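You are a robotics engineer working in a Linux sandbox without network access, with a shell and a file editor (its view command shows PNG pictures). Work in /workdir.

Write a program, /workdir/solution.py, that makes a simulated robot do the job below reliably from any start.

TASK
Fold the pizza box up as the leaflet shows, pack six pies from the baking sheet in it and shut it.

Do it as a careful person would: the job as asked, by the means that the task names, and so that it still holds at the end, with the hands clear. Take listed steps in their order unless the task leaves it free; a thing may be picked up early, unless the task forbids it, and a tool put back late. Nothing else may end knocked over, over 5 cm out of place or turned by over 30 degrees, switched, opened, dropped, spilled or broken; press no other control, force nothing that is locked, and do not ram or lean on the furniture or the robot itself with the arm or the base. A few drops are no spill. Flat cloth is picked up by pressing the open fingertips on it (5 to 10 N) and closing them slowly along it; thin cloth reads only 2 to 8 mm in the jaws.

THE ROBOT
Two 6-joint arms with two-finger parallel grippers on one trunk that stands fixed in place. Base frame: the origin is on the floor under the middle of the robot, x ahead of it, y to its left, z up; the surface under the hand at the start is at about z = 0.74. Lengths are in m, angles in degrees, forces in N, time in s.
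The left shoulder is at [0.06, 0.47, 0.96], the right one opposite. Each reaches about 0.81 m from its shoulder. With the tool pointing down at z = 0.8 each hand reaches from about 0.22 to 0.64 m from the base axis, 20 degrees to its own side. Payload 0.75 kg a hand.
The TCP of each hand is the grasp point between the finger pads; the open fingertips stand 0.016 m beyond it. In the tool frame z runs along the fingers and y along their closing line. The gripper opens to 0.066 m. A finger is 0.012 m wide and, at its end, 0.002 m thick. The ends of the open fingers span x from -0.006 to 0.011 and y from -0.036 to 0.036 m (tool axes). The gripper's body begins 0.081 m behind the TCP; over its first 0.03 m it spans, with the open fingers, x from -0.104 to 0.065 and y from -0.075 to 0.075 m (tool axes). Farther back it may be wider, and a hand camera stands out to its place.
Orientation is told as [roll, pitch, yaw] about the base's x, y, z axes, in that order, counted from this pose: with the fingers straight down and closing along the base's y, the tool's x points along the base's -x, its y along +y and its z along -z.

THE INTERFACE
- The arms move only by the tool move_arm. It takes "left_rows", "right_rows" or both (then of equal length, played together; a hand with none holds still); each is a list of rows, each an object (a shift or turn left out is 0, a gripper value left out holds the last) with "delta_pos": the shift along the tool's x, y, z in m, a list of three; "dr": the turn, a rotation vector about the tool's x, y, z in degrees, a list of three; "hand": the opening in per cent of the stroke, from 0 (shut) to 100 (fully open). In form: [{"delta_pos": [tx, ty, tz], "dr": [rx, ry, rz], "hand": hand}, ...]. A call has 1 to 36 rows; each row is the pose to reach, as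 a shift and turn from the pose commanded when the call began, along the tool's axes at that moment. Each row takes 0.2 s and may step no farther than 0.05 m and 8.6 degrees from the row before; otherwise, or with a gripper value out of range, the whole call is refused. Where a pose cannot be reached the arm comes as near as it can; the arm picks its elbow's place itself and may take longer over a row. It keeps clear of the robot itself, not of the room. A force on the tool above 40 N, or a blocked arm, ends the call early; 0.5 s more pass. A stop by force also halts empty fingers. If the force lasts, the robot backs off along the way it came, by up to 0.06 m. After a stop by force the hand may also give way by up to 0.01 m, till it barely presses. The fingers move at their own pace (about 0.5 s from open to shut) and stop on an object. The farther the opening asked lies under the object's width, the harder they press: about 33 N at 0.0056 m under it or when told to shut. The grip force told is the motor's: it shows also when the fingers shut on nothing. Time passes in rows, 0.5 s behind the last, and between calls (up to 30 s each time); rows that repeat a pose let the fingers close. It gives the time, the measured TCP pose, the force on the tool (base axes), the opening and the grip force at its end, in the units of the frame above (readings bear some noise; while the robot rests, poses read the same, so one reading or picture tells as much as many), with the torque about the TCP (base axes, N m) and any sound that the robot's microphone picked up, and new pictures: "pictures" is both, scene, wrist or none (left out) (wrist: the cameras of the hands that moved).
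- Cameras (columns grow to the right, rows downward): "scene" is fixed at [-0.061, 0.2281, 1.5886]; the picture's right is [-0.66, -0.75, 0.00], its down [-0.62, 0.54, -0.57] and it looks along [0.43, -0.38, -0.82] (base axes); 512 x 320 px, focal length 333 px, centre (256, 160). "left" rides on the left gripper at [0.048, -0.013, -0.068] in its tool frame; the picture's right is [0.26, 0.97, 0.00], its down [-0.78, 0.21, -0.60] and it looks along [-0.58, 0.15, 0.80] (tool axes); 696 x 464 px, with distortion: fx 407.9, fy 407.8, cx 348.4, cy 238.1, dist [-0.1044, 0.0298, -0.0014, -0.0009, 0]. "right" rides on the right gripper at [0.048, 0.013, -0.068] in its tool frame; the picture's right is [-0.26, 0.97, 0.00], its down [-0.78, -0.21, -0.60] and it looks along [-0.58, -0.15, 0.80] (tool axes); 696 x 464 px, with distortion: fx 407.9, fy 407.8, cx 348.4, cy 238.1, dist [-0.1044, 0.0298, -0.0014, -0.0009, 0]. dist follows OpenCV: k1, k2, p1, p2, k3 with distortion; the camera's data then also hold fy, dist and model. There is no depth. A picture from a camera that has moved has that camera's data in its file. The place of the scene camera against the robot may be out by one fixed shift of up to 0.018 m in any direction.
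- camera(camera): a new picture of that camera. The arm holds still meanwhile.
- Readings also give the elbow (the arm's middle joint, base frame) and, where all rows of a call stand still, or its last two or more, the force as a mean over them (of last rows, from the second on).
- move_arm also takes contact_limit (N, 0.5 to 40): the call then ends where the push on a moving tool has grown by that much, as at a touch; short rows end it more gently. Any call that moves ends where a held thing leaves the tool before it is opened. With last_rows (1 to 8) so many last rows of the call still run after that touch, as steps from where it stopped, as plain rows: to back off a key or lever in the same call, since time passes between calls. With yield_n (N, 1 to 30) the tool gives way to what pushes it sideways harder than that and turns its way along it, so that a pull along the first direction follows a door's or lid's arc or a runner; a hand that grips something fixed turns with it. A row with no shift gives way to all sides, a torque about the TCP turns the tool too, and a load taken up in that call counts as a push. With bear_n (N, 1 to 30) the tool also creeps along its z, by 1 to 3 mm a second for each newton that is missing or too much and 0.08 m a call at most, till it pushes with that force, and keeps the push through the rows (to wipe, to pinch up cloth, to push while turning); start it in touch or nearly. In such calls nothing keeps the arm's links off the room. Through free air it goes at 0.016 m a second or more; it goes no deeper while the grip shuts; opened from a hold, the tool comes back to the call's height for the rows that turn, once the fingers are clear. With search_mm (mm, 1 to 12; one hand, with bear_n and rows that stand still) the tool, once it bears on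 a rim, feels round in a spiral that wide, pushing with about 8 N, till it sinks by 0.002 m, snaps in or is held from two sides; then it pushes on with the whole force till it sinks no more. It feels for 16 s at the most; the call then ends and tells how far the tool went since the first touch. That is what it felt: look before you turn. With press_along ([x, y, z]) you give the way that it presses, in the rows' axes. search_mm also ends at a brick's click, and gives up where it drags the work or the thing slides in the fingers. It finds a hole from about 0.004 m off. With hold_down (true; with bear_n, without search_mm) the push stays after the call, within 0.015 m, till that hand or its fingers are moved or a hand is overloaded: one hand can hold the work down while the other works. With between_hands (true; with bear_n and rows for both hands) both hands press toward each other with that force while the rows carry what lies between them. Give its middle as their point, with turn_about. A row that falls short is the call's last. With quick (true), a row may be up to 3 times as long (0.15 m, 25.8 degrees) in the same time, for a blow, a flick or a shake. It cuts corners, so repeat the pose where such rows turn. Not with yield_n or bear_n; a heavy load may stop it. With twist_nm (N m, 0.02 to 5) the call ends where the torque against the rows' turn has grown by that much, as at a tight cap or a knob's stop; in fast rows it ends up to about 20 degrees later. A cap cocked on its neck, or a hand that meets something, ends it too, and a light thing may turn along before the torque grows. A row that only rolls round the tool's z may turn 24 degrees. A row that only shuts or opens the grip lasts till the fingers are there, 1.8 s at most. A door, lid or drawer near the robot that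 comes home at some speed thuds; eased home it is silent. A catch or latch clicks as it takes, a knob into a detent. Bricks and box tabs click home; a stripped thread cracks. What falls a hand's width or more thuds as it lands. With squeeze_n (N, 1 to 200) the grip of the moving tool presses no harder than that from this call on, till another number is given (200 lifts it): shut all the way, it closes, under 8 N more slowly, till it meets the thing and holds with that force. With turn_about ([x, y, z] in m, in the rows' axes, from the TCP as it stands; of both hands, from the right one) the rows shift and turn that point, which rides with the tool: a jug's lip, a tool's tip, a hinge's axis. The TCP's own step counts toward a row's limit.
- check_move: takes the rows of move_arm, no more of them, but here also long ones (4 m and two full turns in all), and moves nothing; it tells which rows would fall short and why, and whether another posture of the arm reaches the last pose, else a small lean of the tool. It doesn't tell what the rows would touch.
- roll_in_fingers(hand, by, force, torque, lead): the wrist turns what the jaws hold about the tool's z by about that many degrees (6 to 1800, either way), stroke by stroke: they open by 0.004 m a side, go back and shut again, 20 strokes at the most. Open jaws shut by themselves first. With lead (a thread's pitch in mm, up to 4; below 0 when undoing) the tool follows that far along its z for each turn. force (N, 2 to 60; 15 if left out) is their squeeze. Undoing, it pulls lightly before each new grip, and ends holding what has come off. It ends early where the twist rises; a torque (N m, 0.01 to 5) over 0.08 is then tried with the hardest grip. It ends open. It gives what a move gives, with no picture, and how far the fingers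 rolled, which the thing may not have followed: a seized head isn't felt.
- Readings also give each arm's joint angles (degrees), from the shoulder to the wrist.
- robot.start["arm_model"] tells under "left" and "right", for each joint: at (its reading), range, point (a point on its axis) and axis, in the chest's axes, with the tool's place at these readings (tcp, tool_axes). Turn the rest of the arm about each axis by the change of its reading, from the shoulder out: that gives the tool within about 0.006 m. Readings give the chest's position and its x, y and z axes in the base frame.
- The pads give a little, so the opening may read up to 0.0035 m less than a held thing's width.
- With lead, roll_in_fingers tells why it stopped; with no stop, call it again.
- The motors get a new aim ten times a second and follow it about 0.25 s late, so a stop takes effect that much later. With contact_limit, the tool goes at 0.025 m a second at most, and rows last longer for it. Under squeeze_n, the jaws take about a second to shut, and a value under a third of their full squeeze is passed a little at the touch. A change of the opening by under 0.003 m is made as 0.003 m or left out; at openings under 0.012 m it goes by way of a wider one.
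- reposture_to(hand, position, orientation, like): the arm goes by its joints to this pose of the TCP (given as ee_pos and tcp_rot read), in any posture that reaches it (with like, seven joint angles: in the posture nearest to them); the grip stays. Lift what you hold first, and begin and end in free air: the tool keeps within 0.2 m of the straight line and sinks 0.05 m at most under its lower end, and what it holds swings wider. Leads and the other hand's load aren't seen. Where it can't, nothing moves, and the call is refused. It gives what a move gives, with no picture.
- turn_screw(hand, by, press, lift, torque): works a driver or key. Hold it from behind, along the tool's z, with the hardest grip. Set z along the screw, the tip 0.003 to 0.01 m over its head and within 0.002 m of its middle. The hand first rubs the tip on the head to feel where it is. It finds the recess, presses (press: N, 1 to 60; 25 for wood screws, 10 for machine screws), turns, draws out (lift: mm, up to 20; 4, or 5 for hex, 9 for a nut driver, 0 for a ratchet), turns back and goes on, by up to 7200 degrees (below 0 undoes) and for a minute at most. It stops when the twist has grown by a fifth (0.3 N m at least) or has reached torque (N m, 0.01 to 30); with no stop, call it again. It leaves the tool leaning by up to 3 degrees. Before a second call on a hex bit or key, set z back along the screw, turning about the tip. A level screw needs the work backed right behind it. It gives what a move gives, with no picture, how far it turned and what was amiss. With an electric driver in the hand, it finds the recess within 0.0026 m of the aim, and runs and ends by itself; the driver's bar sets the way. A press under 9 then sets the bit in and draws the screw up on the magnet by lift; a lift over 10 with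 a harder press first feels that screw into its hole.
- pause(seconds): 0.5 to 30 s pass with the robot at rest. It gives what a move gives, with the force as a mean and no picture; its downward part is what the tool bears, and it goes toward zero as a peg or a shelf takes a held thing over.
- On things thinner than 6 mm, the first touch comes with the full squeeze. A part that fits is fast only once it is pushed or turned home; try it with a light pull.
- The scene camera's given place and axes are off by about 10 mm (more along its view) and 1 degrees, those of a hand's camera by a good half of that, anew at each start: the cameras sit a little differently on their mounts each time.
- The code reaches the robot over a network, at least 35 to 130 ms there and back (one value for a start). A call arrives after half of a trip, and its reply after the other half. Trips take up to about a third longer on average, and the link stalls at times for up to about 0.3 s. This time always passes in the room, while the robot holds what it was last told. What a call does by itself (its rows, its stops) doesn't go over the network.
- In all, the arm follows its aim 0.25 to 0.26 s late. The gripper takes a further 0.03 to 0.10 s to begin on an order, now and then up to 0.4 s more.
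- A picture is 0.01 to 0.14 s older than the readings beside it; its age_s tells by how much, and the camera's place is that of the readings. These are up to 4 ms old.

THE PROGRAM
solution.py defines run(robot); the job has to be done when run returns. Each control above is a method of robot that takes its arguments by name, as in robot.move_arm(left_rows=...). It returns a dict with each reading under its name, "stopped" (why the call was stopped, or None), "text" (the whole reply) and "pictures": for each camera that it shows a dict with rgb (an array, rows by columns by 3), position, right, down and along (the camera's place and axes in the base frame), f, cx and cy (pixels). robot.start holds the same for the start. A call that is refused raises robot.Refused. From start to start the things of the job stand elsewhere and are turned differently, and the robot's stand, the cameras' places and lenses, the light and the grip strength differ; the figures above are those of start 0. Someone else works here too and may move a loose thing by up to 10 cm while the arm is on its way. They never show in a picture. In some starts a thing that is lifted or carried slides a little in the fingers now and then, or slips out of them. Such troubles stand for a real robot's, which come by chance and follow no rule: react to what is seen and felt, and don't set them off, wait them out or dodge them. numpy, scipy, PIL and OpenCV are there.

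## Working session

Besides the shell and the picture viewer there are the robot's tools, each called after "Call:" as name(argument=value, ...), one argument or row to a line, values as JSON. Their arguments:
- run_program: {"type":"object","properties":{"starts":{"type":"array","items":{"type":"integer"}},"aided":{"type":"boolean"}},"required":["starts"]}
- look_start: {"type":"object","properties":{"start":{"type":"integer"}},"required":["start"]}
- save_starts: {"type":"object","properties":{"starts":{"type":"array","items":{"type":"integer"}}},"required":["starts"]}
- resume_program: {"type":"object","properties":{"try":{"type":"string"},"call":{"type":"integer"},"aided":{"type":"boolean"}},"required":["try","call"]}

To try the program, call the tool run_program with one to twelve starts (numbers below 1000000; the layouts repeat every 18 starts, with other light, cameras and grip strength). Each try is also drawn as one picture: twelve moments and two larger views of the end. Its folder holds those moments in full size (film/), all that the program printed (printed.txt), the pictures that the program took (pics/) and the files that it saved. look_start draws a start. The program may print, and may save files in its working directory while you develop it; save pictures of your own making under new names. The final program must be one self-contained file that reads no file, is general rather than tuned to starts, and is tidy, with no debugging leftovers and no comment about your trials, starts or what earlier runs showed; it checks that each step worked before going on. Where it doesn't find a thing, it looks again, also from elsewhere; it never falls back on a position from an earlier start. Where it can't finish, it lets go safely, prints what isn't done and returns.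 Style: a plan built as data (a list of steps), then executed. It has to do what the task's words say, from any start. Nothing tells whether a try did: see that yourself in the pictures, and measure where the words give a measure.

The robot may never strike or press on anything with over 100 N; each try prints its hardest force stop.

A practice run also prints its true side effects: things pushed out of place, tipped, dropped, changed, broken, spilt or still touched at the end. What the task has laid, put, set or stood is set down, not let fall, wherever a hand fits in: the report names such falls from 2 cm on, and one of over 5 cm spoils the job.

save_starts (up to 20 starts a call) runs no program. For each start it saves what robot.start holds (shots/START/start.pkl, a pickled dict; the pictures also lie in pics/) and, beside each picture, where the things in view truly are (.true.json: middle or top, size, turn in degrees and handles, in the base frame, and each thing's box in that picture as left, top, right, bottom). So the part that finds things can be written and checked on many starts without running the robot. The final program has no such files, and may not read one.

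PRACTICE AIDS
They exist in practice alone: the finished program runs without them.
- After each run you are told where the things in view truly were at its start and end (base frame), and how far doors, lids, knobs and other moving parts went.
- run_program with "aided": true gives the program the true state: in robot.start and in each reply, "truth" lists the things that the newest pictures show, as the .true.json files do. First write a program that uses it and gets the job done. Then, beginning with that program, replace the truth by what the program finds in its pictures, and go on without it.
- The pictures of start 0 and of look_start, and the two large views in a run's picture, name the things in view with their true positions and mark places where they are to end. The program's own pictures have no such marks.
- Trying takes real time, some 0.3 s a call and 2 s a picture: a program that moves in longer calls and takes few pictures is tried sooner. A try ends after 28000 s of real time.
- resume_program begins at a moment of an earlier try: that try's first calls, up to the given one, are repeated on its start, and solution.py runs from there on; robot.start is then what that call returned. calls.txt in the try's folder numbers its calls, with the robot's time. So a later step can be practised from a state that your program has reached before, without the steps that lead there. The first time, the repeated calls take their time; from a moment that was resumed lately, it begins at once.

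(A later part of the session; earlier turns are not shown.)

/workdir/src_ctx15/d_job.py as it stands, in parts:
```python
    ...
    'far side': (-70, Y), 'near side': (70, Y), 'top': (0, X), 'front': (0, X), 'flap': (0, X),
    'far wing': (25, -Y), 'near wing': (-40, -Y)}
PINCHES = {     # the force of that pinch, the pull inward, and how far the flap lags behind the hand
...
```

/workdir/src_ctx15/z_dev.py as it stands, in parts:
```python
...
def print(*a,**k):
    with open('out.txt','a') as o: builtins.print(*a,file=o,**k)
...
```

```bash
cd /workdir && for s in 84 82 59 83 79; do echo "--- $s"; sed -n '/== raise_back/,/== pack/p' runs/080_start$s/out.txt | sed -e 's/tip\[/[/; s/far wing/fw/; s/near wing/nw/; s/tilt=0 //' | cut -c1-150; done; sed -n 1,75p src/b_box.py
```

```text
--- 84
== raise_back @ 830 01:10
 look80 sh0.69 ov0.79 at 400,-231,0 err[1.  8.7 1.9 0.2] flap=95/102.8
   hold 46 [-103.5   51.8   37.8] 1.9 [ 6.2 -9.4 12.3]
   [30, 0, 85] tip [  44. -326.  142.] F [-0. -3. -4.] w2 x=401 y=-241 yaw=0 lid=15 flap=82 fw=102 
   [60, 0, 75] tip [  44. -224.  230.] F [-5. -4.  0.] w2 x=401 y=-241 yaw=0 lid=26 flap=69 fw=102 
   [90, 6, 58] tip [ 43. -72. 258.] F [-4. -5. -2.] w2 x=401 y=-240 yaw=0 lid=20 flap=53 fw=102 
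   [50, 20, 70] tip [  44. -202.  243.] F [ 8.  3. -0.] w2 x=401 y=-240 yaw=0 lid=15 flap=71 fw=102 
   [30, 68, 58] tip [  45. -111.  238.] F [-1. -3.  3.] w2 x=401 y=-240 yaw=0 lid=61 flap=59 fw=102 
   [26, 24, 95] tip [  44. -274.  189.] F [ 9.  3. -0.] w2 x=401 y=-241 yaw=0 lid=30 flap=93 fw=102 
   [22, 20, 114] tip [  45. -295.  163.] F [ 3. -2.  3.] w2 x=401 y=-241 yaw=0 lid=31 flap=111 fw=102 
   free tip [  41. -211.  285.] F [ 1.  0. -4.] w32 x=401 y=-241 yaw=0 flap=99 
 look81 sh0.80 ov0.94 at 397,-235,-1 err[-3.3  0.7  2.1  0.3] back=13/None lid=28/None
== pack @ 870 01:12
--- 82
== raise_back @ 973 01:16
 look95 sh0.80 ov0.89 at 393,-234,-0 err[ 5.9  2.  -0.8  1. ] flap=104/102.5
   hold 46 [-102.6   54.9   39. ] 1.9 [  5.5 -11.4  14.3]
   [30, 0, 85] tip [  43. -318.  137.] F [ 1.  2. -6.] w2 x=387 y=-232 yaw=0 lid=11 flap=82 fw=102 
   [60, 0, 75] tip [  43. -226.  228.] F [-6. -2. -4.] w2 x=389 y=-231 yaw=0 tilt=1 lid=11 flap=74 fw=102 
   [90, 6, 58] tip [ 46. -78. 260.] F [-4. -3.  0.] w2 x=390 y=-229 yaw=1 lid=10 flap=61 fw=102 nw=62 
   [50, 20, 70] tip [  46. -200.  240.] F [ 6.  5. -3.] w2 x=390 y=-230 yaw=1 tilt=1 lid=4 flap=75 fw=102 nw=62 
   [30, 68, 58] tip [  48. -115.  239.] F [-2. -3.  4.] w2 x=389 y=-230 yaw=1 lid=55 flap=66 fw=102 
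   [26, 24, 95] tip [  44. -270.  188.] F [ 6.  4. -2.] w2 x=389 y=-230 yaw=0 tilt=1 lid=19 flap=96 fw=102 
   [22, 20, 114] tip [  44. -293.  160.] F [-1.  2.  1.] w2 x=388 y=-231 yaw=0 tilt=1 lid=16 flap=115 fw=102 
   free tip [  44. -211.  288.] F [ 1. -0. -3.] w32 x=388 y=-231 yaw=0 flap=103 fw=102 
 look96 sh0.89 ov0.95 at 393,-226,0 err[5.2 4.1 0.9 0.2] back=22/None lid=22/None
== pack @ 1015 01:19
--- 59
== raise_back @ 864 01:10
 look78 sh0.81 ov0.96 at 396,-234,2 err[3.5 1.  0.7 0.7] flap=105/103.4
   hold 46 [-103.3   52.6   38. ] 1.8 [ 3.5 -5.3 13.5]
   [30, 0, 85] tip [  43. -320.  138.] F [ 0.  1. -7.] w2 x=392 y=-234 yaw=1 tilt=1 lid=12 flap=83 fw=99 
   [60, 0, 75] tip [  43. -227.  230.] F [-6. -2. -2.] w2 x=392 y=-234 yaw=1 tilt=1 lid=12 flap=74 fw=99 
   [90, 6, 58] tip [ 47. -76. 261.] F [-3. -3.  1.] w2 x=392 y=-234 yaw=1 lid=10 flap=60 fw=99 
   [50, 20, 70] tip [  45. -202.  242.] F [8. 3. 0.] w2 x=392 y=-234 yaw=1 lid=4 flap=75 fw=99 
   [30, 68, 58] tip [  47. -112.  238.] F [-3. -4.  5.] w3 x=392 y=-234 yaw=1 lid=59 flap=67 fw=99 
   [26, 24, 95] tip [  45. -272.  186.] F [ 6.  2. -1.] w2 x=392 y=-234 yaw=1 lid=23 flap=96 fw=99 
   [22, 20, 114] tip [  44. -292.  161.] F [-0.  0.  2.] w2 x=392 y=-235 yaw=1 tilt=1 lid=19 flap=114 fw=99 
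   free tip [  46. -216.  291.] F [ 1.  0. -3.] w32 x=392 y=-235 yaw=1 flap=104 
 look79 sh0.83 ov0.97 at 396,-233,1 err[4.3 2.7 2.2 0.5] back=20/None lid=23/None
== pack @ 905 01:12
--- 83
== raise_back @ 872 01:11
 look83 sh0.81 ov0.96 at 400,-230,-1 err[-0.2  0.9  0.6 -0.2] flap=104/102.6
   hold 46 [-104.    55.1   38.5] 1.8 [ 3.7 -7.9 13.8]
   [30, 0, 85] tip [  45. -318.  138.] F [-2.  3. -7.] w2 x=397 y=-228 yaw=-2 lid=11 flap=82 fw=97 
   [60, 0, 75] tip [  45. -225.  227.] F [-8. -3. -4.] w2 x=398 y=-227 yaw=-1 tilt=1 lid=11 flap=73 fw=97 
   [90, 6, 58] tip [ 47. -77. 261.] F [-4. -4. -2.] w2 x=400 y=-225 yaw=0 tilt=1 lid=8 flap=60 fw=97 
   [50, 20, 70] tip [  45. -199.  242.] F [ 9.  5. -2.] w2 x=399 y=-225 yaw=0 tilt=2 lid=3 flap=74 fw=97 
   [30, 68, 58] tip [  50. -118.  241.] F [-1. -4.  5.] w3 x=399 y=-225 yaw=-1 lid=50 flap=68 fw=97 
   [26, 24, 95] tip [  45. -271.  188.] F [ 8.  2. -0.] w2 x=398 y=-226 yaw=-1 tilt=2 lid=19 flap=96 fw=97 
   [22, 20, 114] tip [  43. -293.  159.] F [-1.  1.  1.] w2 x=397 y=-227 yaw=-2 tilt=1 lid=17 flap=115 fw=97 
   free tip [  47. -214.  287.] F [ 1.  1. -3.] w32 x=397 y=-227 yaw=-2 flap=103 
 look84 sh0.86 ov0.96 at 397,-226,-1 err[-0.4  1.5  1.3  0.7] back=22/None lid=19/None
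== pack @ 913 01:13
--- 79
== raise_back @ 899 01:12
 look81 sh0.75 ov0.97 at 392,-247,1 err[ 0.9 -7.  -0.2 -0.9] flap=101/97.8
   hold 46 [-102.3   54.6   39.2] 1.9 [ 2.2 -7.2 14.7]
   [30, 0, 85] tip [  46. -317.  139.] F [ 1.  1. -7.] w2 x=392 y=-237 yaw=2 tilt=1 lid=11 flap=82 fw=99 
   [60, 0, 75] tip [  45. -225.  227.] F [-6. -2. -2.] w2 x=392 y=-238 yaw=2 tilt=1 lid=12 flap=73 fw=99 
   [90, 6, 58] tip [ 46. -77. 261.] F [-4. -4. -1.] w2 x=393 y=-236 yaw=3 tilt=1 lid=9 flap=60 fw=99 
   [50, 20, 70] tip [  45. -200.  241.] F [ 6.  5. -1.] w2 x=393 y=-236 yaw=3 tilt=1 lid=4 flap=75 fw=99 
   [30, 68, 58] tip [  49. -115.  240.] F [-0. -4.  5.] w2 x=393 y=-237 yaw=2 lid=54 flap=66 fw=99 
   [26, 24, 95] tip [  45. -270.  189.] F [ 6.  4. -2.] w2 x=393 y=-237 yaw=2 tilt=1 lid=18 flap=96 fw=99 
   [22, 20, 114] tip [  45. -292.  160.] F [0. 1. 1.] w2 x=393 y=-238 yaw=2 tilt=1 lid=16 flap=114 fw=99 
   free tip [  46. -214.  292.] F [ 2.  0. -3.] w32 x=393 y=-238 yaw=2 flap=98 
 look82 sh0.85 ov0.98 at 392,-245,1 err[-1.1 -6.9  1.1 -0.6] back=22/None lid=27/None
== pack @ 940 01:14


# ------------------------------------------------------------------ the box
# Box frame: on the table under the middle of the base, x to the far side, y to the front.

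def mirrored(half):
    return half + [(-x, y) for x, y in half[::-1]]


def box_panels():
    """name: (parent, way outward, distance of the crease, outline in the flat blank)"""
    panels = {
        'base': (None, Y, 0, mirrored([(101.6, 106.6), (101.6, -106.6)])),
        'front': ('base', Y, 106.6, mirrored([(102, 157.7), (102, 106.6)])),
        'top': ('front', Y, 157.7, mirrored([(98, 164.6), (98, 157.7)])),
        'lip': ('top', Y, 164.6, mirrored([(95, 212), (98, 164.6)])),
        'back': ('base', -Y, 106.6, mirrored([(102, -106.6), (102, -157.3)])),
        'lid': ('back', -Y, 157.3, mirrored([(97, -157.3), (97, -360.2)])),
        'flap': ('lid', -Y, 360.2, mirrored([(92, -360.2), (81, -402.5)]))}
    side = [(101.6, 103.3), (152.5, 103.3), (152.5, -103.3), (101.6, -103.3)]
    ear = [(104.5, 161), (141.5, 161), (150.8, 141), (150.8, 103.3), (104.5, 103.3)]
    wing = [(97, -164), (115, -174), (129, -190), (140.5, -211), (140.5, -337.5), (97, -352.5)]
    for name, s in (('far', 1), ('near', -1)):
        panels[name + ' side'] = ('base', s * X, 101.6, np.array(side) * [s, 1])
        panels[name + ' front ear'] = (name + ' side', Y, 103.3, np.array(ear) * [s, 1])
        panels[name + ' back ear'] = (name + ' side', -Y, 103.3, np.array(ear) * [s, -1])
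        panels[name + ' wing'] = ('lid', s * X, 97, np.array(wing) * [s, 1])
    return panels


class Panel:
    """A stiff piece of the card, with points along its cut edges and along its crease."""

    def __init__(self, parent, out, at, outline):
        self.parent, self.out, self.at, self.axis = parent, out, at, np.cross(out, Z)
        corners = np.c_[outline, np.zeros(len(outline))]
        self.corners, self.length = corners, (corners @ out).max() - at
        ends = np.roll(corners, -1, 0)
        self.normals = unit(np.cross(ends - corners, Z))
        self.normals *= np.sign(((corners - corners.mean(0)) * self.normals).sum(1))[:, None]
        crease = (corners @ self.axis)[abs(corners @ out - at) < .1] if parent else [0]
        self.middle = out * at + self.axis * np.mean(crease)
        spots = np.arange(min(crease) + 8, max(crease) - 7, 11)[:, None] * self.axis + out * at
        self.marks = spots + 1.5 * Z if self.length > 10 else []
        rim = [(a + (b - a) * t, n) for a, b, n in zip(corners, ends, self.normals)
               for t in np.linspace(0, 1, int(norm(b - a) / 7) + 1)[1:-1]]
        self.rim, self.outward = np.array(rim).transpose(1, 0, 2)

    def holds(self, points, margin=0.):
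        return ((points @ self.normals.T - (self.corners * self.normals).sum(1)) < margin).all(-1)


PANELS = {name: Panel(*data) for name, data in box_panels().items()}
PANELS['base'].marks = np.array([(s * x, 99.8, .5) for s in (1, -1) for x in range(43, 70, 6)])     # the slots
RIM, BACKED, MARK, FOLD = range(4)      # a cut edge against the room, one against card, a dark line, an inner corner
PLACE = ['x', 'y', 'z', 'roll', 'pitch', 'yaw']
for _name, _panel in PANELS.items():
    _joined = np.any([other.holds(_panel.rim + .5 * _panel.outward) for other in PANELS.values()], 0)
    _panel.rim, _panel.outward = _panel.rim[~_joined], _panel.outward[~_joined]


def flat_box(x, y, yaw, z=740.):
    return dict(dict.fromkeys(PLACE + list(PANELS)[1:], 0.), x=x, y=y, z=z, yaw=yaw)


def box_pose(box):
    return pose(rot(Z, box['yaw']) @ rot(Y, box['pitch']) @ rot(X, box['roll']), (box['x'], box['y'], box['z']))


def frames(box):
    """For each panel the map from the flat blank (z from the card's middle) to the room."""
    result = {'base': box_pose(box) @ shift(z=1.5)}
    for name, panel in PANELS.items():
        if panel.parent:
            R, point = rot(panel.axis, box[name]), panel.out * panel.at
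```

```bash
cd /workdir && for s in 54 55 59 76 78 79 81 82 83 84 88 89; do echo -n "$s: "; sed -n '/== raise_flap near wing/,/== move_box/p' runs/080_start$s/out.txt | grep -o 'near wing=[0-9]*/[0-9.]*\|^   roll.* a[0-9.]*' | sed -e 's/near wing=//; s/   roll.* a/ ^/' | tr '\n' ' '; echo; done; for r in runs/079_start*; do echo -n "$r: "; sed -n '/== raise_flap near wing/,/== move_box/p' $r/out.txt | grep -o 'near wing=[0-9]*/[0-9.]*\|^   roll.* a[0-9.]*' | sed -e 's/near wing=//; s/   roll.* a/ ^/' | tr '\n' ' '; grep -h '\[ 68.  50. -46' $r/out.txt | grep -o 'back=.*' | head -1;  echo; done
```

```text
54: 0/0.4  ^0.1 0/0.1  ^25.2 29/25.2  ^80.2 47/46.0  ^105.5 62/61.8 
55: 0/0.5  ^0.0 0/0.0  ^0.0 0/0.0  ^55.2 27/29.7  ^98.8 58/57.5 
59: 0/0.4  ^13.0 3/13.0  ^72.2 42/41.0  ^106.7 63/62.5 
76: 0/0.4  ^12.7 22/12.7  ^63.7 39/35.2  ^105.8 63/61.9 
78: 0/0.6  ^0.0 0/0.0  ^15.4 20/15.4  ^14.3 21/14.3  ^68.1 39/38.3  ^105.6 63/61.8 
79: 0/0.4  ^0.0 0/0.0  ^58.8 32/32.2  ^94.1 53/53.9 
81: 0/0.7  ^59.4 34/32.9  ^108.5 65/63.6 
82: 0/0.7  ^61.9 38/34.2  ^105.3 63/61.6 
83: 0/0.6  ^14.9 4/14.9  ^64.3 33/30.3  ^108.0 64/63.3 
84: 0/0.6  ^63.5 36/35.3  ^101.9 59/59.5 
88: 0/0.9  ^53.1 31/28.0  ^83.9 50/48.2  ^104.7 62/61.3 
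89: 0/0.6  ^51.2 28/27.2  ^27.4 23/27.4  ^93.6 52/54.4 
runs/079_start54: 0/0.8  ^11.8 0/11.8  ^63.3 28/29.3  ^83.3 49/47.9  ^104.2 62/61.0 back=72 lid=43 flap=103 near wing=94 

runs/079_start55: 
runs/079_start56: 0/0.7  ^9.1 4/9.1  ^31.2 10/12.3  ^64.4 31/30.1  ^82.6 49/47.4  ^103.0 61/60.3 back=73 lid=46 flap=100 near wing=94 

runs/079_start57: 0/0.6  ^15.8 22/15.8  ^69.5 41/39.3  ^104.8 63/61.3 back=74 lid=42 near wing=91 

runs/079_start58: 0/0.8  ^43.0 26/18.1  ^71.7 43/40.7  ^104.7 63/61.3 back=71 lid=41 flap=100 near wing=77 

runs/079_start59: 
runs/079_start62: 0/0.7  ^9.4 0/9.4  ^58.0 33/31.6  ^100.0 59/58.4 back=73 lid=45 flap=100 near wing=85 

runs/079_start66: 0/0.8  ^9.5 3/9.5  ^54.8 30/29.5  ^85.1 49/49.1  ^105.3 62/61.6 back=70 lid=45 flap=102 near wing=95 

runs/079_start67: 0/0.6  ^8.5 1/8.5  ^46.3 17/19.1  ^72.9 41/40.9  ^106.9 63/62.6 back=70 lid=47 near wing=101 

runs/079_start68: 0/0.9  ^12.2 0/12.2  ^54.4 21/24.3  ^77.3 40/39.2  ^106.7 64/62.5 back=65 lid=48 near wing=88 

runs/079_start69: 0/0.6  ^13.4 7/13.4  ^60.9 36/33.6  ^105.2 63/61.6 back=69 lid=52 near wing=98 

runs/079_start71: 0/0.9  ^13.5 9/13.5  ^56.6 23/25.8  ^62.8 30/29.0  ^83.7 49/48.2  ^104.4 62/61.1 back=74 lid=41 flap=102 near wing=88 
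```

```bash
cd /workdir && sed -n 75,274p src/b_box.py; cat dev/reg.py dev/lib.py; sed -n '/== raise_flap flap/,/== raise_back/p' runs/080_start84/out.txt | grep look
```

```text
            R, point = rot(panel.axis, box[name]), panel.out * panel.at
            result[name] = result[panel.parent] @ pose(R, point - R @ point)
    return result


# ------------------------------------------------------------------ seeing

PIE_RADIUS, PIE_TOP = 24.5, 23.     # the top's height is counted from the table


def sample(image, pixels, order=1, outside=0.):
    return map_coordinates(image, [pixels[..., 1], pixels[..., 0]], order=order, cval=outside)


def finger_corners(width, height):
    """Corners of the two fingers, so far above their tips, in the hand's frame."""
    xs, ys = (-5 - .338 * height, 4.9 + .208 * height), (.09 * height, 1.9 + .426 * height)
    return np.array([[(x, s * (width / 2 + y), -height) for x in xs for y in ys] for s in (1, -1)])


def clipped(polygon, near=25.):
    """What lies in front of the camera of a polygon in its frame."""
    if polygon[:, 2].min() > near:
        return polygon
    result = []
    for a, b in zip(polygon, np.roll(polygon, -1, 0)):
        if a[2] > near:
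            result.append(a)
        if (a[2] > near) != (b[2] > near):
            result.append(a + (b - a) * (near - a[2]) / (b[2] - a[2]))
    return np.array(result)


class View:
    """A hand camera's picture without distortion, sorted into card, pie, background and hidden."""

    def __init__(self, arm, shot):
        self.arm, self.q, self.width = arm, arm.q.copy(), arm.width
        self.K = np.array([[shot['f'], 0, shot['cx']], [0, shot.get('fy', shot['f']), shot['cy']], [0, 0, 1.]])
        rgb = cv2.undistort(shot['rgb'], self.K, np.array(shot.get('dist', np.zeros(5)), float))
        self.rgb = rgb.astype(np.float32)
        self.grey = self.rgb.mean(2)
        soft = cv2.GaussianBlur(self.rgb, (0, 0), 1.)
        bright = soft.max(2)
        grain = cv2.blur(abs(self.grey - cv2.GaussianBlur(self.grey, (0, 0), 3)), (15, 15))
        table = ((grain > .03 * (cv2.blur(self.grey, (15, 15)) + 30)) & (bright > 60)
                 & (soft[..., 0] - soft[..., 2] < .2 * (soft[..., 0] + soft[..., 2] + 20)))
        if table.mean() > .08:
            arm.white = np.median(soft[table], 0) / np.median(soft[table], 0).mean()
        R, G, B = np.moveaxis(soft / arm.white, 2, 0).astype(np.float32)
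        self.brown = np.minimum(G - B, .75 * (R - B))
        self.tint = tint = self.brown / (G + B + 20)
        self.pie = cv2.morphologyEx(((tint > .3) & (R > G)).astype(np.uint8), cv2.MORPH_OPEN, np.ones((5, 5)))
        self.card = (tint > .062) & (R > G) & (bright > 35)
        level = np.median(bright[self.card]) if self.card.sum() > 100 else 150
        dark = ((bright < .42 * level) & (tint < .085)).astype(np.uint8)
        self.fingers = np.zeros_like(dark)
        for finger in np.concatenate([finger_corners(self.width, h) for h in (0, 55)], 1):
            outline = cv2.convexHull(self.pixels(carry(inv(arm.mount), finger)).astype(np.int32))
            cv2.fillConvexPoly(self.fingers, outline, 1)
        self.hidden = cv2.dilate(cv2.morphologyEx(dark, cv2.MORPH_OPEN, np.ones((15, 15))) | self.pie | self.fingers, np.ones((9, 9)))
        votes = np.where(self.hidden, 0, np.where(self.card, 1., -1.)).astype(np.float32)
        self.votes = cv2.resize(votes, None, fx=.25, fy=.25, interpolation=cv2.INTER_AREA)
        self.locate()

    def locate(self):
        self.pose = self.arm.forward(self.q + self.arm.offsets) @ self.arm.mount
        self.back = inv(self.pose)

    def pixels(self, points):
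        return (points / np.maximum(points[..., 2:], 1)) @ self.K[:2].T

    def project(self, points):
        return self.pixels(carry(self.back, points))

    def pies(self, height):
        """The middles of the pies whose tops lie at that height, the clearest first."""
        spots = np.stack(np.meshgrid(np.arange(120., 760), np.arange(-620., 480), [height]), -1)[:, :, 0]
        glossy = cv2.dilate(self.pie, np.ones((41, 41))) & (self.rgb[..., 0] > .85 * cv2.dilate(self.rgb[..., 0] * self.pie, np.ones((41, 41))))
        votes = np.clip((self.tint - np.where(glossy, .17, .27)) / .05, -1, 1) * (cv2.dilate(self.fingers, np.ones((5, 5))) == 0)
        votes = sample(votes, self.project(spots)) * (norm(spots - self.pose[:3, 3], axis=-1) < 3 * (self.pose[2, 3] - height))
        radius = np.hypot(*np.mgrid[-31:32, -31:32])
        kernel = np.clip(PIE_RADIUS - radius, -1, 1) * (radius < 31)
        score, found = cv2.filter2D(votes, -1, kernel / abs(kernel).sum()), []
        while score.max() > .55:
            found.append(spots.reshape(-1, 3)[score.argmax(), :2])
            score[norm(spots[..., :2] - found[-1], axis=-1) < 40] = 0
        return found

    def overlap(self, box):
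        """How well the box's silhouette covers the card in the picture: 1 at best."""
        mask = np.zeros(self.votes.shape, np.uint8)
        for name, F in frames(box).items():
            polygon = clipped(carry(self.back @ F, PANELS[name].corners))
            if len(polygon):
                cv2.fillConvexPoly(mask, np.round(self.pixels(polygon) * 4 - 6).astype(np.int32), 1, shift=4)
        return self.votes[mask > 0].sum() / (self.votes.clip(0).sum() + 1)

    def edges(self, box):
        """The box's lines in view: their panels, points in the blank, pixels, normals and kinds."""
        F, eye, parts = frames(box), self.pose[:3, 3], []
        for name, panel in PANELS.items():
            spot = carry(inv(F[name]), eye)
            face = np.sign(spot[2]) * np.where(((spot - panel.rim) * panel.outward).sum(1, keepdims=True) > 0, -1.5, 1.5)
            parts.append((name, panel.rim + face * Z, panel.outward, panel.outward * 3 + 2 * face * Z, RIM))
            if spot[2] > 0 and len(panel.marks):
                across = np.tile(panel.out, (len(panel.marks), 1))
                if name == 'base' or abs(box[name]) < 20 and name != 'lip':
                    parts.append((name, panel.marks, across, across, MARK))
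                elif 20 <= box[name] < 110 and spot[2] > 50 and carry(inv(F[panel.parent]), eye)[2] > 50:
                    parts.append((name, panel.marks + (across + .7 * Z) * box[name] / 65, across, across, FOLD))
        names, kinds = (np.concatenate([[part[k]] * len(part[1]) for part in parts]) for k in (0, 4))
        flat = np.vstack([part[1] for part in parts])
        points = np.vstack([carry(F[part[0]], part[1]) for part in parts])
        ways = np.vstack([np.cross(part[2], Z) @ F[part[0]][:3, :3].T for part in parts])
        across = unit(np.cross(ways, points - eye))
        across *= np.sign((np.vstack([part[3] @ F[part[0]][:3, :3].T for part in parts]) * across).sum(1))[:, None]
        seen = carry(self.back, points)[:, 2] > 40
        for name, panel in PANELS.items():
            start, end = carry(inv(F[name]), eye), carry(inv(F[name]), points + 2.5 * across)
            t = start[2] / np.where(start[2] == end[:, 2], 1e-9, start[2] - end[:, 2])
            hit = (t > 0) & panel.holds(start + (end - start) * t[:, None], 1.) & (names != name)
            seen &= ~(hit & (t < 1))
            kinds[hit & (kinds == RIM)] = BACKED
        pixels = self.project(points)
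        normals = unit(self.project(points + ways) - pixels)[:, ::-1] * [1, -1]
        normals *= np.sign(((self.project(points + across) - pixels) * normals).sum(1, keepdims=True))
        seen &= sample(self.hidden, pixels, 0, 1) == 0
        return names[seen], flat[seen], pixels[seen], normals[seen], kinds[seen]

    def matches(self, box, reach):
        """Pair the box's lines with lines in the picture within so many pixels of them."""
        names, flat, pixels, normals, kinds = self.edges(box)
        steps = np.arange(-reach - 4, reach + 4.1, .5)
        spots = (pixels[:, None, None] + steps[:, None, None] * normals[:, None, None]
                 + np.arange(-3, 4, 2)[:, None] * (normals[:, ::-1] * [1, -1])[:, None, None])
        free = sample(self.hidden, spots[:, :, 1], 0, 1) == 0
        brown, grey = sample(self.brown, spots).mean(2), np.log(sample(self.grey, spots).mean(2) + 10)
        fall = -gaussian_filter1d(brown, 2.5, axis=1, order=1) / (brown.max(1, keepdims=True, initial=0) + 8)
        ridge = gaussian_filter1d(grey, 4, axis=1, order=2)
        step = abs(gaussian_filter1d(grey, 3, axis=1, order=1))
        signal = np.select([kinds[:, None] == kind for kind in (RIM, MARK, FOLD)], [fall / .03, ridge / .0012, step / .012])
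        signal = np.where(minimum_filter1d(free, 13, axis=1), signal, 0)
        rows, best = np.arange(len(pixels)), signal[:, 7:-7].argmax(1) + 7
        before, peak, after = (signal[rows, best + k] for k in (-1, 0, 1))
        sought = (kinds != BACKED) & free[:, len(steps) // 2 - 8:len(steps) // 2 + 9].all(1)
        found = sought & (peak > 1) & (peak >= before) & (peak >= after) & (np.minimum(before, after) > 0)
        off = steps[best] + .25 * (before - after) / np.minimum(before + after - 2 * peak, -1e-9)
        return names[found], flat[found], (pixels + off[:, None] * normals)[found], normals[found], sought.sum()


def climb(views, box, spread, fine=.06):
    """Shift and bend the box, within about spread, till its silhouette covers the card best."""
    def score(b):
        return sum(view.overlap(b) for view in views) - 2e-4 * sum(((b[k] - box[k]) / s) ** 2 for k, s in spread.items())
    best, top, step = box, score(box), 1.
    while step > fine:
        before = top
        for key, size in spread.items():
            for sign in (1, -1):
                trial = dict(best, **{key: best[key] + sign * step * size})
                value = score(trial)
                if value > top:
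                    best, top = trial, value
                    break
        step *= 1 if top > before + 1e-4 else .5
    return best


def fit(views, box, prior, spread, reaches=(12, 6, 3, 3)):
    """Lay the box's edges on those in the pictures. Gives the box, the share that fits and the covariance."""
    keys, sizes = list(spread), np.array(list(spread.values()))
    middle = np.array([prior[k] for k in keys])
    for reach in reaches:
        pairs = [view.matches(box, reach) for view in views]

        def misses(values):
            F, result = frames(dict(box, **dict(zip(keys, values)))), []
            for view, (names, flat, pixels, normals, _) in zip(views, pairs):
                points = flat.copy()
                for name in set(names):
                    points[names == name] = carry(F[name], flat[names == name])
                result.append(((view.project(points) - pixels) * normals).sum(1))
            return np.concatenate(result)

        def residuals(values):
            scale = max(reach / 4, .8)
            far = misses(values) / scale
            return np.r_[np.sign(far) * np.sqrt(np.log1p(far ** 2)) * .7, (values - middle) / sizes]

        result = least_squares(residuals, [box[k] for k in keys], x_scale=sizes, max_nfev=12)
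        box = dict(box, **dict(zip(keys, result.x)))
    share = (abs(misses(result.x)) < 1.8).sum() / (sum(pair[4] for pair in pairs) + 5)
    return box, share, inv(result.jac.T @ result.jac)


def search(view, box, xs, ys, yaws):
    """The places on a grid where the box covers the card best."""
    trials = [dict(box, x=x, y=y, yaw=yaw) for x in xs for y in ys for yaw in yaws]
    return sorted(trials, key=view.overlap)[:-4:-1]
# re-run locate on logged shots: reg.py RUN hinge idx...
from lib import *
def again(run,idx,hinge):
    for i,v in zip(idx,load(run,idx)):
        J=Job.__new__(Job);J.box=v.box;J.table=pickle.load(open(sorted(glob.glob(f'/workdir/runs/{run}/state*.pkl'))[0],'rb'))['job']['table']
        share,b=J.locate([v],{hinge:4});t=v.truth
        print(run,i,f"sh{share:.2f} ov{v.overlap(b):.2f}",np.array([b[k]-t.get(k,np.nan) for k in('x','y','yaw')]),f"{hinge} {v.box[hinge]:.0f}>{b[hinge]:.0f}/{t.get(hinge)}")
        yield draw(v,b,scale=.6)
if __name__=='__main__':
    sheet(list(again(sys.argv[1],[int(a) for a in sys.argv[3:]],sys.argv[2])),'reg.png')
import pickle,sys,glob,time,json
for f in sorted(glob.glob('/workdir/src/[a-y]_*.py')): exec(compile(open(f).read(),f,'exec'))
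np.set_printoptions(suppress=True,linewidth=200,precision=1)
class Fake:
    def __init__(s,start): s.start=start
def draw(v,box,reach=3,scale=1):
    im=v.rgb.astype(np.uint8).copy();im[v.hidden>0]=(im[v.hidden>0]*.6+[0,30,60]).astype(np.uint8)
    im=cv2.resize(im,None,fx=scale,fy=scale,interpolation=cv2.INTER_AREA)
    n,f,p,nn,b=v.edges(box)
    for u,k in zip(p,b): cv2.circle(im,tuple(np.round(u*scale).astype(int).tolist()),1,[(0,0,255),(0,255,0),(255,0,255),(255,255,0)][int(k)],-1)
    for u in v.matches(box,reach)[2]: im[int(round(u[1]*scale))%im.shape[0],int(round(u[0]*scale))%im.shape[1]]=(255,255,255)
    return im
def sheet(ims,name,cols=3):
    ims=list(ims)+[ims[0]*0]*(-len(ims)%cols)
    cv2.imwrite('/workdir/pics/'+name,np.vstack([np.hstack(ims[i:i+cols]) for i in range(0,len(ims),cols)])[...,::-1])
BP=np.load('/workdir/dev/boxposes.npy')*[1000,1000,1]
exec(open('/workdir/src/z_dev.py').read().split('SHOTS=')[0])
def load(run,idx=None,calibrated=True):
    st=int(run.split('start')[1])%18;r=Fake(pickle.load(open(f'/workdir/shots/{st}/start.pkl','rb')));arms={s:Arm(r,s) for s in('right','left')};V=[]
    fs=sorted(glob.glob(f'/workdir/runs/{run}/shot*.pkl'))
    for f in (fs if idx is None else [fs[i] for i in idx]):
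        d=pickle.load(open(f,'rb'));A=arms[d['side']];A.offsets,A.mount,A.white=d['offsets'],d['mount'],d['white'];A.read(d['reply'])
        v=View(A,d['reply']['pictures'][d['side']]);v.truth=truth(d['reply']);v.box=d['box'];V.append(v)
    return V
 look70 sh0.71 ov0.84 at 401,-246,2 err[-0.3  2.3  1.7 -0.6] flap=0/0.4
 look71 sh0.75 ov0.76 at 403,-243,2 err[ 4.1  0.8  0.1 -0.3] flap=41/36.2
 look72 sh0.86 ov0.84 at 400,-236,1 err[ 1.6  2.4  1.2 -0.6] flap=85/83.9
 look73 sh0.73 ov0.80 at 396,-225,1 err[1.  7.8 0.8 0.1] flap=97/102.9
 look74 sh0.90 ov0.94 at 395,-232,1 err[-0.2  1.2 -1.   0.1]
 look75 sh0.88 ov0.96 at 392,-233,1 err[-1.   2.1  0.3  0.1] far back ear=92/91.6
 look76 sh0.88 ov0.96 at 392,-233,1 err[-0.7  2.1 -0.5 -0.1]
 look77 sh0.91 ov0.95 at 389,-236,1 err[-0.7  1.2 -0.3 -0.1] near back ear=91/None
 look78 sh0.86 ov0.97 at 384,-231,1 err[-5.8  6.   1.   0.3]
 look79 sh0.86 ov0.96 at 399,-239,1 err[0.1 1.  2.  0.6]
```

```bash
cd /workdir/dev && python3 reg.py 080_start84 flap 73 80 79; grep -h 'look.*flap=' ../runs/080_start*/out.txt ../runs/079_start*/out.txt | awk '{print}' | grep 'flap=\(9[0-9]\|10[0-9]\)/' | cut -c1-90 | sort -t= -k2 | awk 'NR%1==0' | sed 's/ look//' | head -60
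```

```text
080_start84 73 sh0.75 ov0.80 [1.4 8.  0.1] flap 101>97/102.9
080_start84 80 sh0.67 ov0.79 [1.1 8.7 0.1] flap 98>95/102.8
080_start84 79 sh0.86 ov0.97 [-0.   1.   0.6] flap 98>98/None
75 sh0.81 ov0.94 at 397,-229,1 err[-2.9 -6.8  0.2 -1. ] flap=100/98.7
68 sh0.80 ov0.94 at 394,-236,0 err[-3.  -6.6  1.2 -0.6] flap=100/98.8
94 sh0.70 ov0.93 at 396,-235,1 err[-2.3 -0.5 -0.3  0.1] flap=100/99.0
72 sh0.90 ov0.95 at 395,-205,0 err[-1.4 -2.6 -0.9 -0.7] flap=100/99.6
79 sh0.87 ov0.95 at 401,-237,-1 err[-1.5 -3.3 -0.9 -0.2] flap=100/99.6
94 sh0.75 ov0.93 at 389,-234,0 err[-0.5 -2.4  0.3  0.1] flap=100/99.7
82 sh0.74 ov0.96 at 391,-242,2 err[-2.  -0.7 -0.3 -0.5] flap=101/100.0
72 sh0.83 ov0.97 at 396,-230,-2 err[ 6.   0.1 -1.2 -0.1] flap=101/100.1
76 sh0.78 ov0.95 at 396,-236,1 err[-2.5  0.   0.6 -0.6] flap=101/100.1
79 sh0.83 ov0.94 at 395,-215,0 err[ 1.1  2.5 -0.7  0.1] flap=101/100.8
87 sh0.80 ov0.97 at 402,-239,-1 err[ 1.2  1.5 -0.7  1.1] flap=101/100.8
89 sh0.73 ov0.97 at 391,-234,-0 err[ 1.2  3.4  0.9 -0.1] flap=101/101.0
81 sh0.75 ov0.97 at 392,-247,1 err[ 0.9 -7.  -0.2 -0.9] flap=101/97.8
85 sh0.84 ov0.95 at 397,-245,0 err[-0.7 -2.1  0.1 -0.9] flap=101/99.1
88 sh0.75 ov0.93 at 395,-228,0 err[-0.4 -1.9  1.4 -0.6] flap=101/99.8
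66 sh0.82 ov0.97 at 400,-226,-2 err[ 6.1 -0.6 -1.1 -0.1] flap=102/100.2
75 sh0.73 ov0.93 at 391,-234,1 err[ 0.  -1.7 -0.7  0.2] flap=102/101.1
83 sh0.80 ov0.97 at 396,-233,0 err[ 0.6  1.3  0.4 -0.6] flap=102/101.1
87 sh0.73 ov0.98 at 391,-234,1 err[ 5.   0.  -1.3  0.3] flap=102/101.5
91 sh0.81 ov0.95 at 392,-252,0 err[-0.3 -3.7  0.2 -0.5] flap=102/99.0
73 sh0.78 ov0.89 at 394,-232,2 err[-1.2 -1.6 -2.1 -0.2] flap=103/101.9
79 sh0.76 ov0.88 at 391,-233,2 err[-0.8 -1.5 -2.1 -0.2] flap=103/101.9
86 sh0.73 ov0.88 at 401,-229,-2 err[ 1.5  1.9 -0.5  0.4] flap=103/102.4
79 sh0.77 ov0.90 at 396,-212,0 err[ 0.9  1.3 -0.5  0.1] flap=103/102.5
76 sh0.81 ov0.97 at 394,-218,1 err[-0.4  1.4  0.5  0.2] flap=103/102.7
94 sh0.74 ov0.98 at 400,-235,1 err[ 4.3 -0.8 -1.2  0.6] flap=104/101.4
95 sh0.80 ov0.89 at 393,-234,-0 err[ 5.9  2.  -0.8  1. ] flap=104/102.5
83 sh0.81 ov0.96 at 400,-230,-1 err[-0.2  0.9  0.6 -0.2] flap=104/102.6
89 sh0.84 ov0.89 at 396,-229,0 err[ 4.9  1.5 -1.   1.1] flap=104/102.6
73 sh0.81 ov0.90 at 398,-238,-1 err[ 2.9  0.2 -1.7  0.4] flap=104/102.9
66 sh0.80 ov0.88 at 390,-224,1 err[ 2.3  0.2 -1.7  0.2] flap=104/103.0
76 sh0.77 ov0.90 at 401,-232,-1 err[ 6.7  5.1 -1.   0.4] flap=104/103.4
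72 sh0.67 ov0.84 at 389,-237,1 err[2.9 2.4 0.7 0.4] flap=104/103.5
72 sh0.79 ov0.96 at 398,-231,2 err[2.9 1.4 0.6 0.5] flap=104/103.5
78 sh0.81 ov0.96 at 396,-234,2 err[3.5 1.  0.7 0.7] flap=105/103.4
80 sh0.69 ov0.79 at 400,-231,0 err[1.  8.7 1.9 0.2] flap=95/102.8
77 sh0.74 ov0.99 at 400,-235,-1 err[ 3.1  2.  -0.9  0.5] flap=96/97.4
73 sh0.73 ov0.80 at 396,-225,1 err[1.  7.8 0.8 0.1] flap=97/102.9
70 sh0.76 ov0.98 at 394,-226,0 err[ 5.  -0.2 -0.7  0.5] flap=98/97.5
81 sh0.73 ov0.92 at 387,-235,1 err[ 2.  -0.2 -2.1  0.2] flap=99/101.0
75 sh0.78 ov0.97 at 395,-242,1 err[-0.2 -5.4 -0.3 -0.8] flap=99/97.8
88 sh0.71 ov0.88 at 397,-233,1 err[-2.  -0.3  1.  -0.4] flap=99/99.1
```

View /workdir/pics/reg.png

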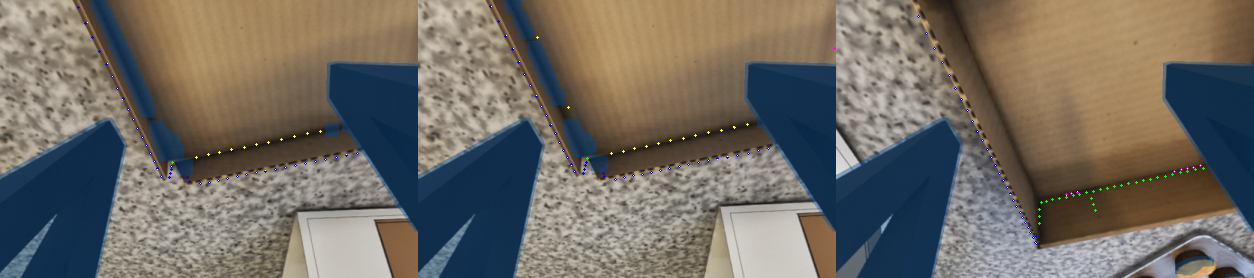

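```bash
cd /workdir && cat > dev/lookerr.py <<'E'
import re,glob,sys,numpy as np,collections
np.set_printoptions(precision=1,suppress=True)
D=collections.defaultdict(list)
for f in sorted(sum([glob.glob(f'/workdir/runs/{r}_start*/out.txt') for r in sys.argv[1:]],[])):
    step='';k=0
    for l in open(f):
        if l.startswith('=='): step=' '.join(l.split('@')[0].split()[1:])[:34];k+=1
        m=re.match(r' look\d+ sh(\S+) ov(\S+) at .* err\[(.*?)\]\s*(\S*)',l)
        if m: D[(step,m[4].split('=')[0])].append([float(m[1]),float(m[2])]+[float(v) for v in m[3].split()])
for k,v in D.items():
    v=np.array(v);print(f'{k[0]:35}{k[1]:5} n{len(v):3} sh{np.median(v[:,0]):.2f} mean',v[:,[2,3,5]].mean(0),'sd',v[:,[2,3,5]].std(0),'max',abs(v[:,[2,3,5]]).max(0))
E
python3 dev/lookerr.py 079 080
```

```text
move_box (368, -300, -2) (60, 45,        n 78 sh0.72 mean [1.3 1.1 0.1] sd [3.  2.2 0.5] max [6.9 5.7 1.2]
raise_flap far side 87 153         far   n175 sh0.60 mean [2.2 2.6 0.1] sd [3.3 2.3 0.7] max [9.8 7.4 1.9]
move_box (398, -320, 1) (23, 45, 1       n132 sh0.74 mean [0.8 1.2 0.1] sd [4.2 3.3 0.6] max [14.3 11.5  1.5]
raise_flap near side 87 153        near  n196 sh0.61 mean [ 0.8  2.1 -0. ] sd [3.2 2.5 0.6] max [7.5 6.8 1.3]
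raise_flap near side 87 153              n 32 sh0.65 mean [0.9 0.9 0. ] sd [3.4 2.4 0.6] max [7.  6.6 1.3]
fold_ear far back ear in                 n 51 sh0.88 mean [ 1.7 -0.3 -0.1] sd [3.2 2.6 0.6] max [8.2 6.8 1.5]
fold_ear far back ear in           far   n 24 sh0.92 mean [ 1.8 -0.5 -0.1] sd [3.5 2.5 0.7] max [10.4  7.1  1.7]
fold_ear near back ear in                n 36 sh0.89 mean [ 2.  -0.3 -0.1] sd [3.6 3.5 0.7] max [ 9.8 10.1  1.7]
fold_ear near back ear in          near  n 30 sh0.95 mean [0.7 0.4 0.1] sd [2.8 2.4 0.6] max [6.3 6.3 1.4]
fold_ear far front ear in                n 27 sh0.66 mean [1.3 2.2 0.1] sd [3.  5.1 0.6] max [ 6.3 18.7  1.5]
fold_ear far front ear in          far   n 26 sh0.70 mean [0.9 0.5 0. ] sd [3.2 2.5 0.6] max [6.4 5.9 1.3]
fold_ear near front ear in               n 33 sh0.72 mean [1.1 0.6 0.1] sd [2.9 2.3 0.6] max [6.4 6.  1.4]
fold_ear near front ear in         near  n 24 sh0.72 mean [1.2 0.8 0.1] sd [3.3 2.6 0.6] max [6.7 5.6 1.1]
raise_flap top 65 120              top   n121 sh0.62 mean [0.9 0.8 0.1] sd [3.9 2.6 0.6] max [9.8 6.4 1.7]
close_front                        front n109 sh0.75 mean [1.7 1.2 0.2] sd [3.7 3.8 0.5] max [ 7.4 13.7  1.2]
raise_flap far wing 95 168         far   n121 sh0.85 mean [-0.1 -0.7  0.1] sd [3.2 2.6 0.6] max [7.7 8.3 1.7]
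move_box (415, -320, 2) (23, 45, 1       n 45 sh0.85 mean [0.1 1.6 0.1] sd [4.7 5.1 0.5] max [11.6 15.8  1.1]
raise_flap near wing 51            near  n 97 sh0.77 mean [ 0.4 -0.9  0. ] sd [3.4 2.8 0.6] max [11.4  7.5  1.9]
move_box (400, -235, 0) (23, 45, 1       n108 sh0.85 mean [1.5 2.1 0. ] sd [4.6 5.2 0.5] max [12.7 13.1  1.4]
raise_flap flap 97 173             flap  n 94 sh0.78 mean [ 0.5 -0.8 -0. ] sd [3.6 2.8 0.6] max [17.8  8.5  1.5]
fold_ear far back ear square             n 22 sh0.90 mean [ 1.5  0.2 -0.2] sd [3.  2.3 0.5] max [8.1 4.9 1. ]
fold_ear far back ear square       far   n 22 sh0.91 mean [ 2.  -0.2 -0.2] sd [3.3 2.4 0.6] max [9.2 5.8 1.3]
fold_ear near back ear square            n 22 sh0.91 mean [ 2.  -0.  -0.2] sd [3.3 2.6 0.6] max [9.2 6.1 1.3]
fold_ear near back ear square      near  n 22 sh0.92 mean [ 2.  -0.  -0.2] sd [3.1 2.4 0.5] max [8.6 5.8 1.3]
raise_back                         flap  n 22 sh0.76 mean [ 1.5 -0.3  0.1] sd [2.7 3.6 0.5] max [6.7 8.7 1.1]
raise_back                         back  n 22 sh0.84 mean [ 0.5 -0.2  0.1] sd [2.9 2.7 0.5] max [6.7 6.9 1. ]
pack                               back  n159 sh0.85 mean [ 0.6 -0.2  0. ] sd [2.8 2.9 0.5] max [7.1 8.9 1. ]
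press_lid                          lid   n 67 sh0.28 mean [  44.  -131.2    2.9] sd [29.6 89.1 10.1] max [101.5 234.3  38.6]
press_lid                                n  3 sh0.43 mean [ 33.  -85.4  -0.2] sd [24.  85.   0.3] max [ 60.9 199.9   0.5]
raise_flap far side 87 153               n 21 sh0.76 mean [5.4 2.1 0.7] sd [1.1 1.3 0.3] max [8.8 4.  1.2]
close_front                              n 12 sh0.76 mean [ 48.1 -11.9   2. ] sd [94.2 25.9  2.5] max [272.6  67.9   8.3]
raise_flap far wing 95 168               n 10 sh0.84 mean [-2.5  1.8 -0.3] sd [2.7 2.8 0.6] max [5.  5.6 1.4]
shut_lid                                 n  9 sh0.84 mean [ 3.2  2.6 -0. ] sd [ 5.5 13.2  0.9] max [15.3 25.7  1.4]
```

```bash
cd /workdir && for s in 54 83 88; do sed -n '/== press_lid/,$p' runs/080_start$s/out.txt | cut -c1-150; done; grep -l 'err\[ *2[0-9][0-9]\.' runs/080_start*/out.txt runs/079*/out.txt; grep -h 'again' runs/080_start*/out.txt runs/079*/out.txt | sort | uniq -c
```

```text
== press_lid @ 1164 01:22
 look105 sh0.58 ov0.97 at 403,-223,-8 err lid=83/79.3
   press tip [-2. 69. 46.] F [-4. -4. 10.] w0 back=90 lid=92 flap=103 far wing=101 near wing=88 
 look106 sh0.84 ov0.96 at 398,-235,1 err lid=90/92.2
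   out? near wing -0.08919388
   out? far wing -0.092877686
   out? flap -0.048519313
== withdraw @ 1176 01:22
== end @ 1179
== press_lid @ 1101 01:20
 look103 sh0.83 ov1.00 at 400,-226,-2 err lid=83/88.0
   press tip [-2. 68. 45.] F [ 0. -0. 12.] w0 back=90 lid=92 flap=102 far wing=97 near wing=88 
 look104 sh0.83 ov0.99 at 394,-224,-2 err lid=90/91.7
   out? near wing -0.08225775
   out? far wing -0.097373545
   out? flap -0.040117323
== withdraw @ 1113 01:21
== end @ 1116
== press_lid @ 1043 01:19
 look93 sh0.72 ov0.89 at 391,-234,-5 err[-1.  -1.7 -0.7 -3.5] lid=84/83.0
   press tip [-3. 68. 47.] F [-0. -0. 10.] w0 x=392 y=-232 yaw=-1 tilt=0 back=90 lid=92 flap=103 far wing=100 near wing=88 
 look94 sh0.87 ov0.91 at 390,-227,-1 err lid=89/91.7
   out? near wing -0.08911753
   out? far wing -0.07432866
   out? flap -0.07681215
== withdraw @ 1055 01:19
== end @ 1058
runs/079_start55/out.txt
runs/079_start59/out.txt
      1    again: the box is not found
      1    again: the far side does not stay up
      3    again: the lid does not go down
      2    again: the lid does not stay down
      2    again: the tabs of the front wall have not clicked home
```

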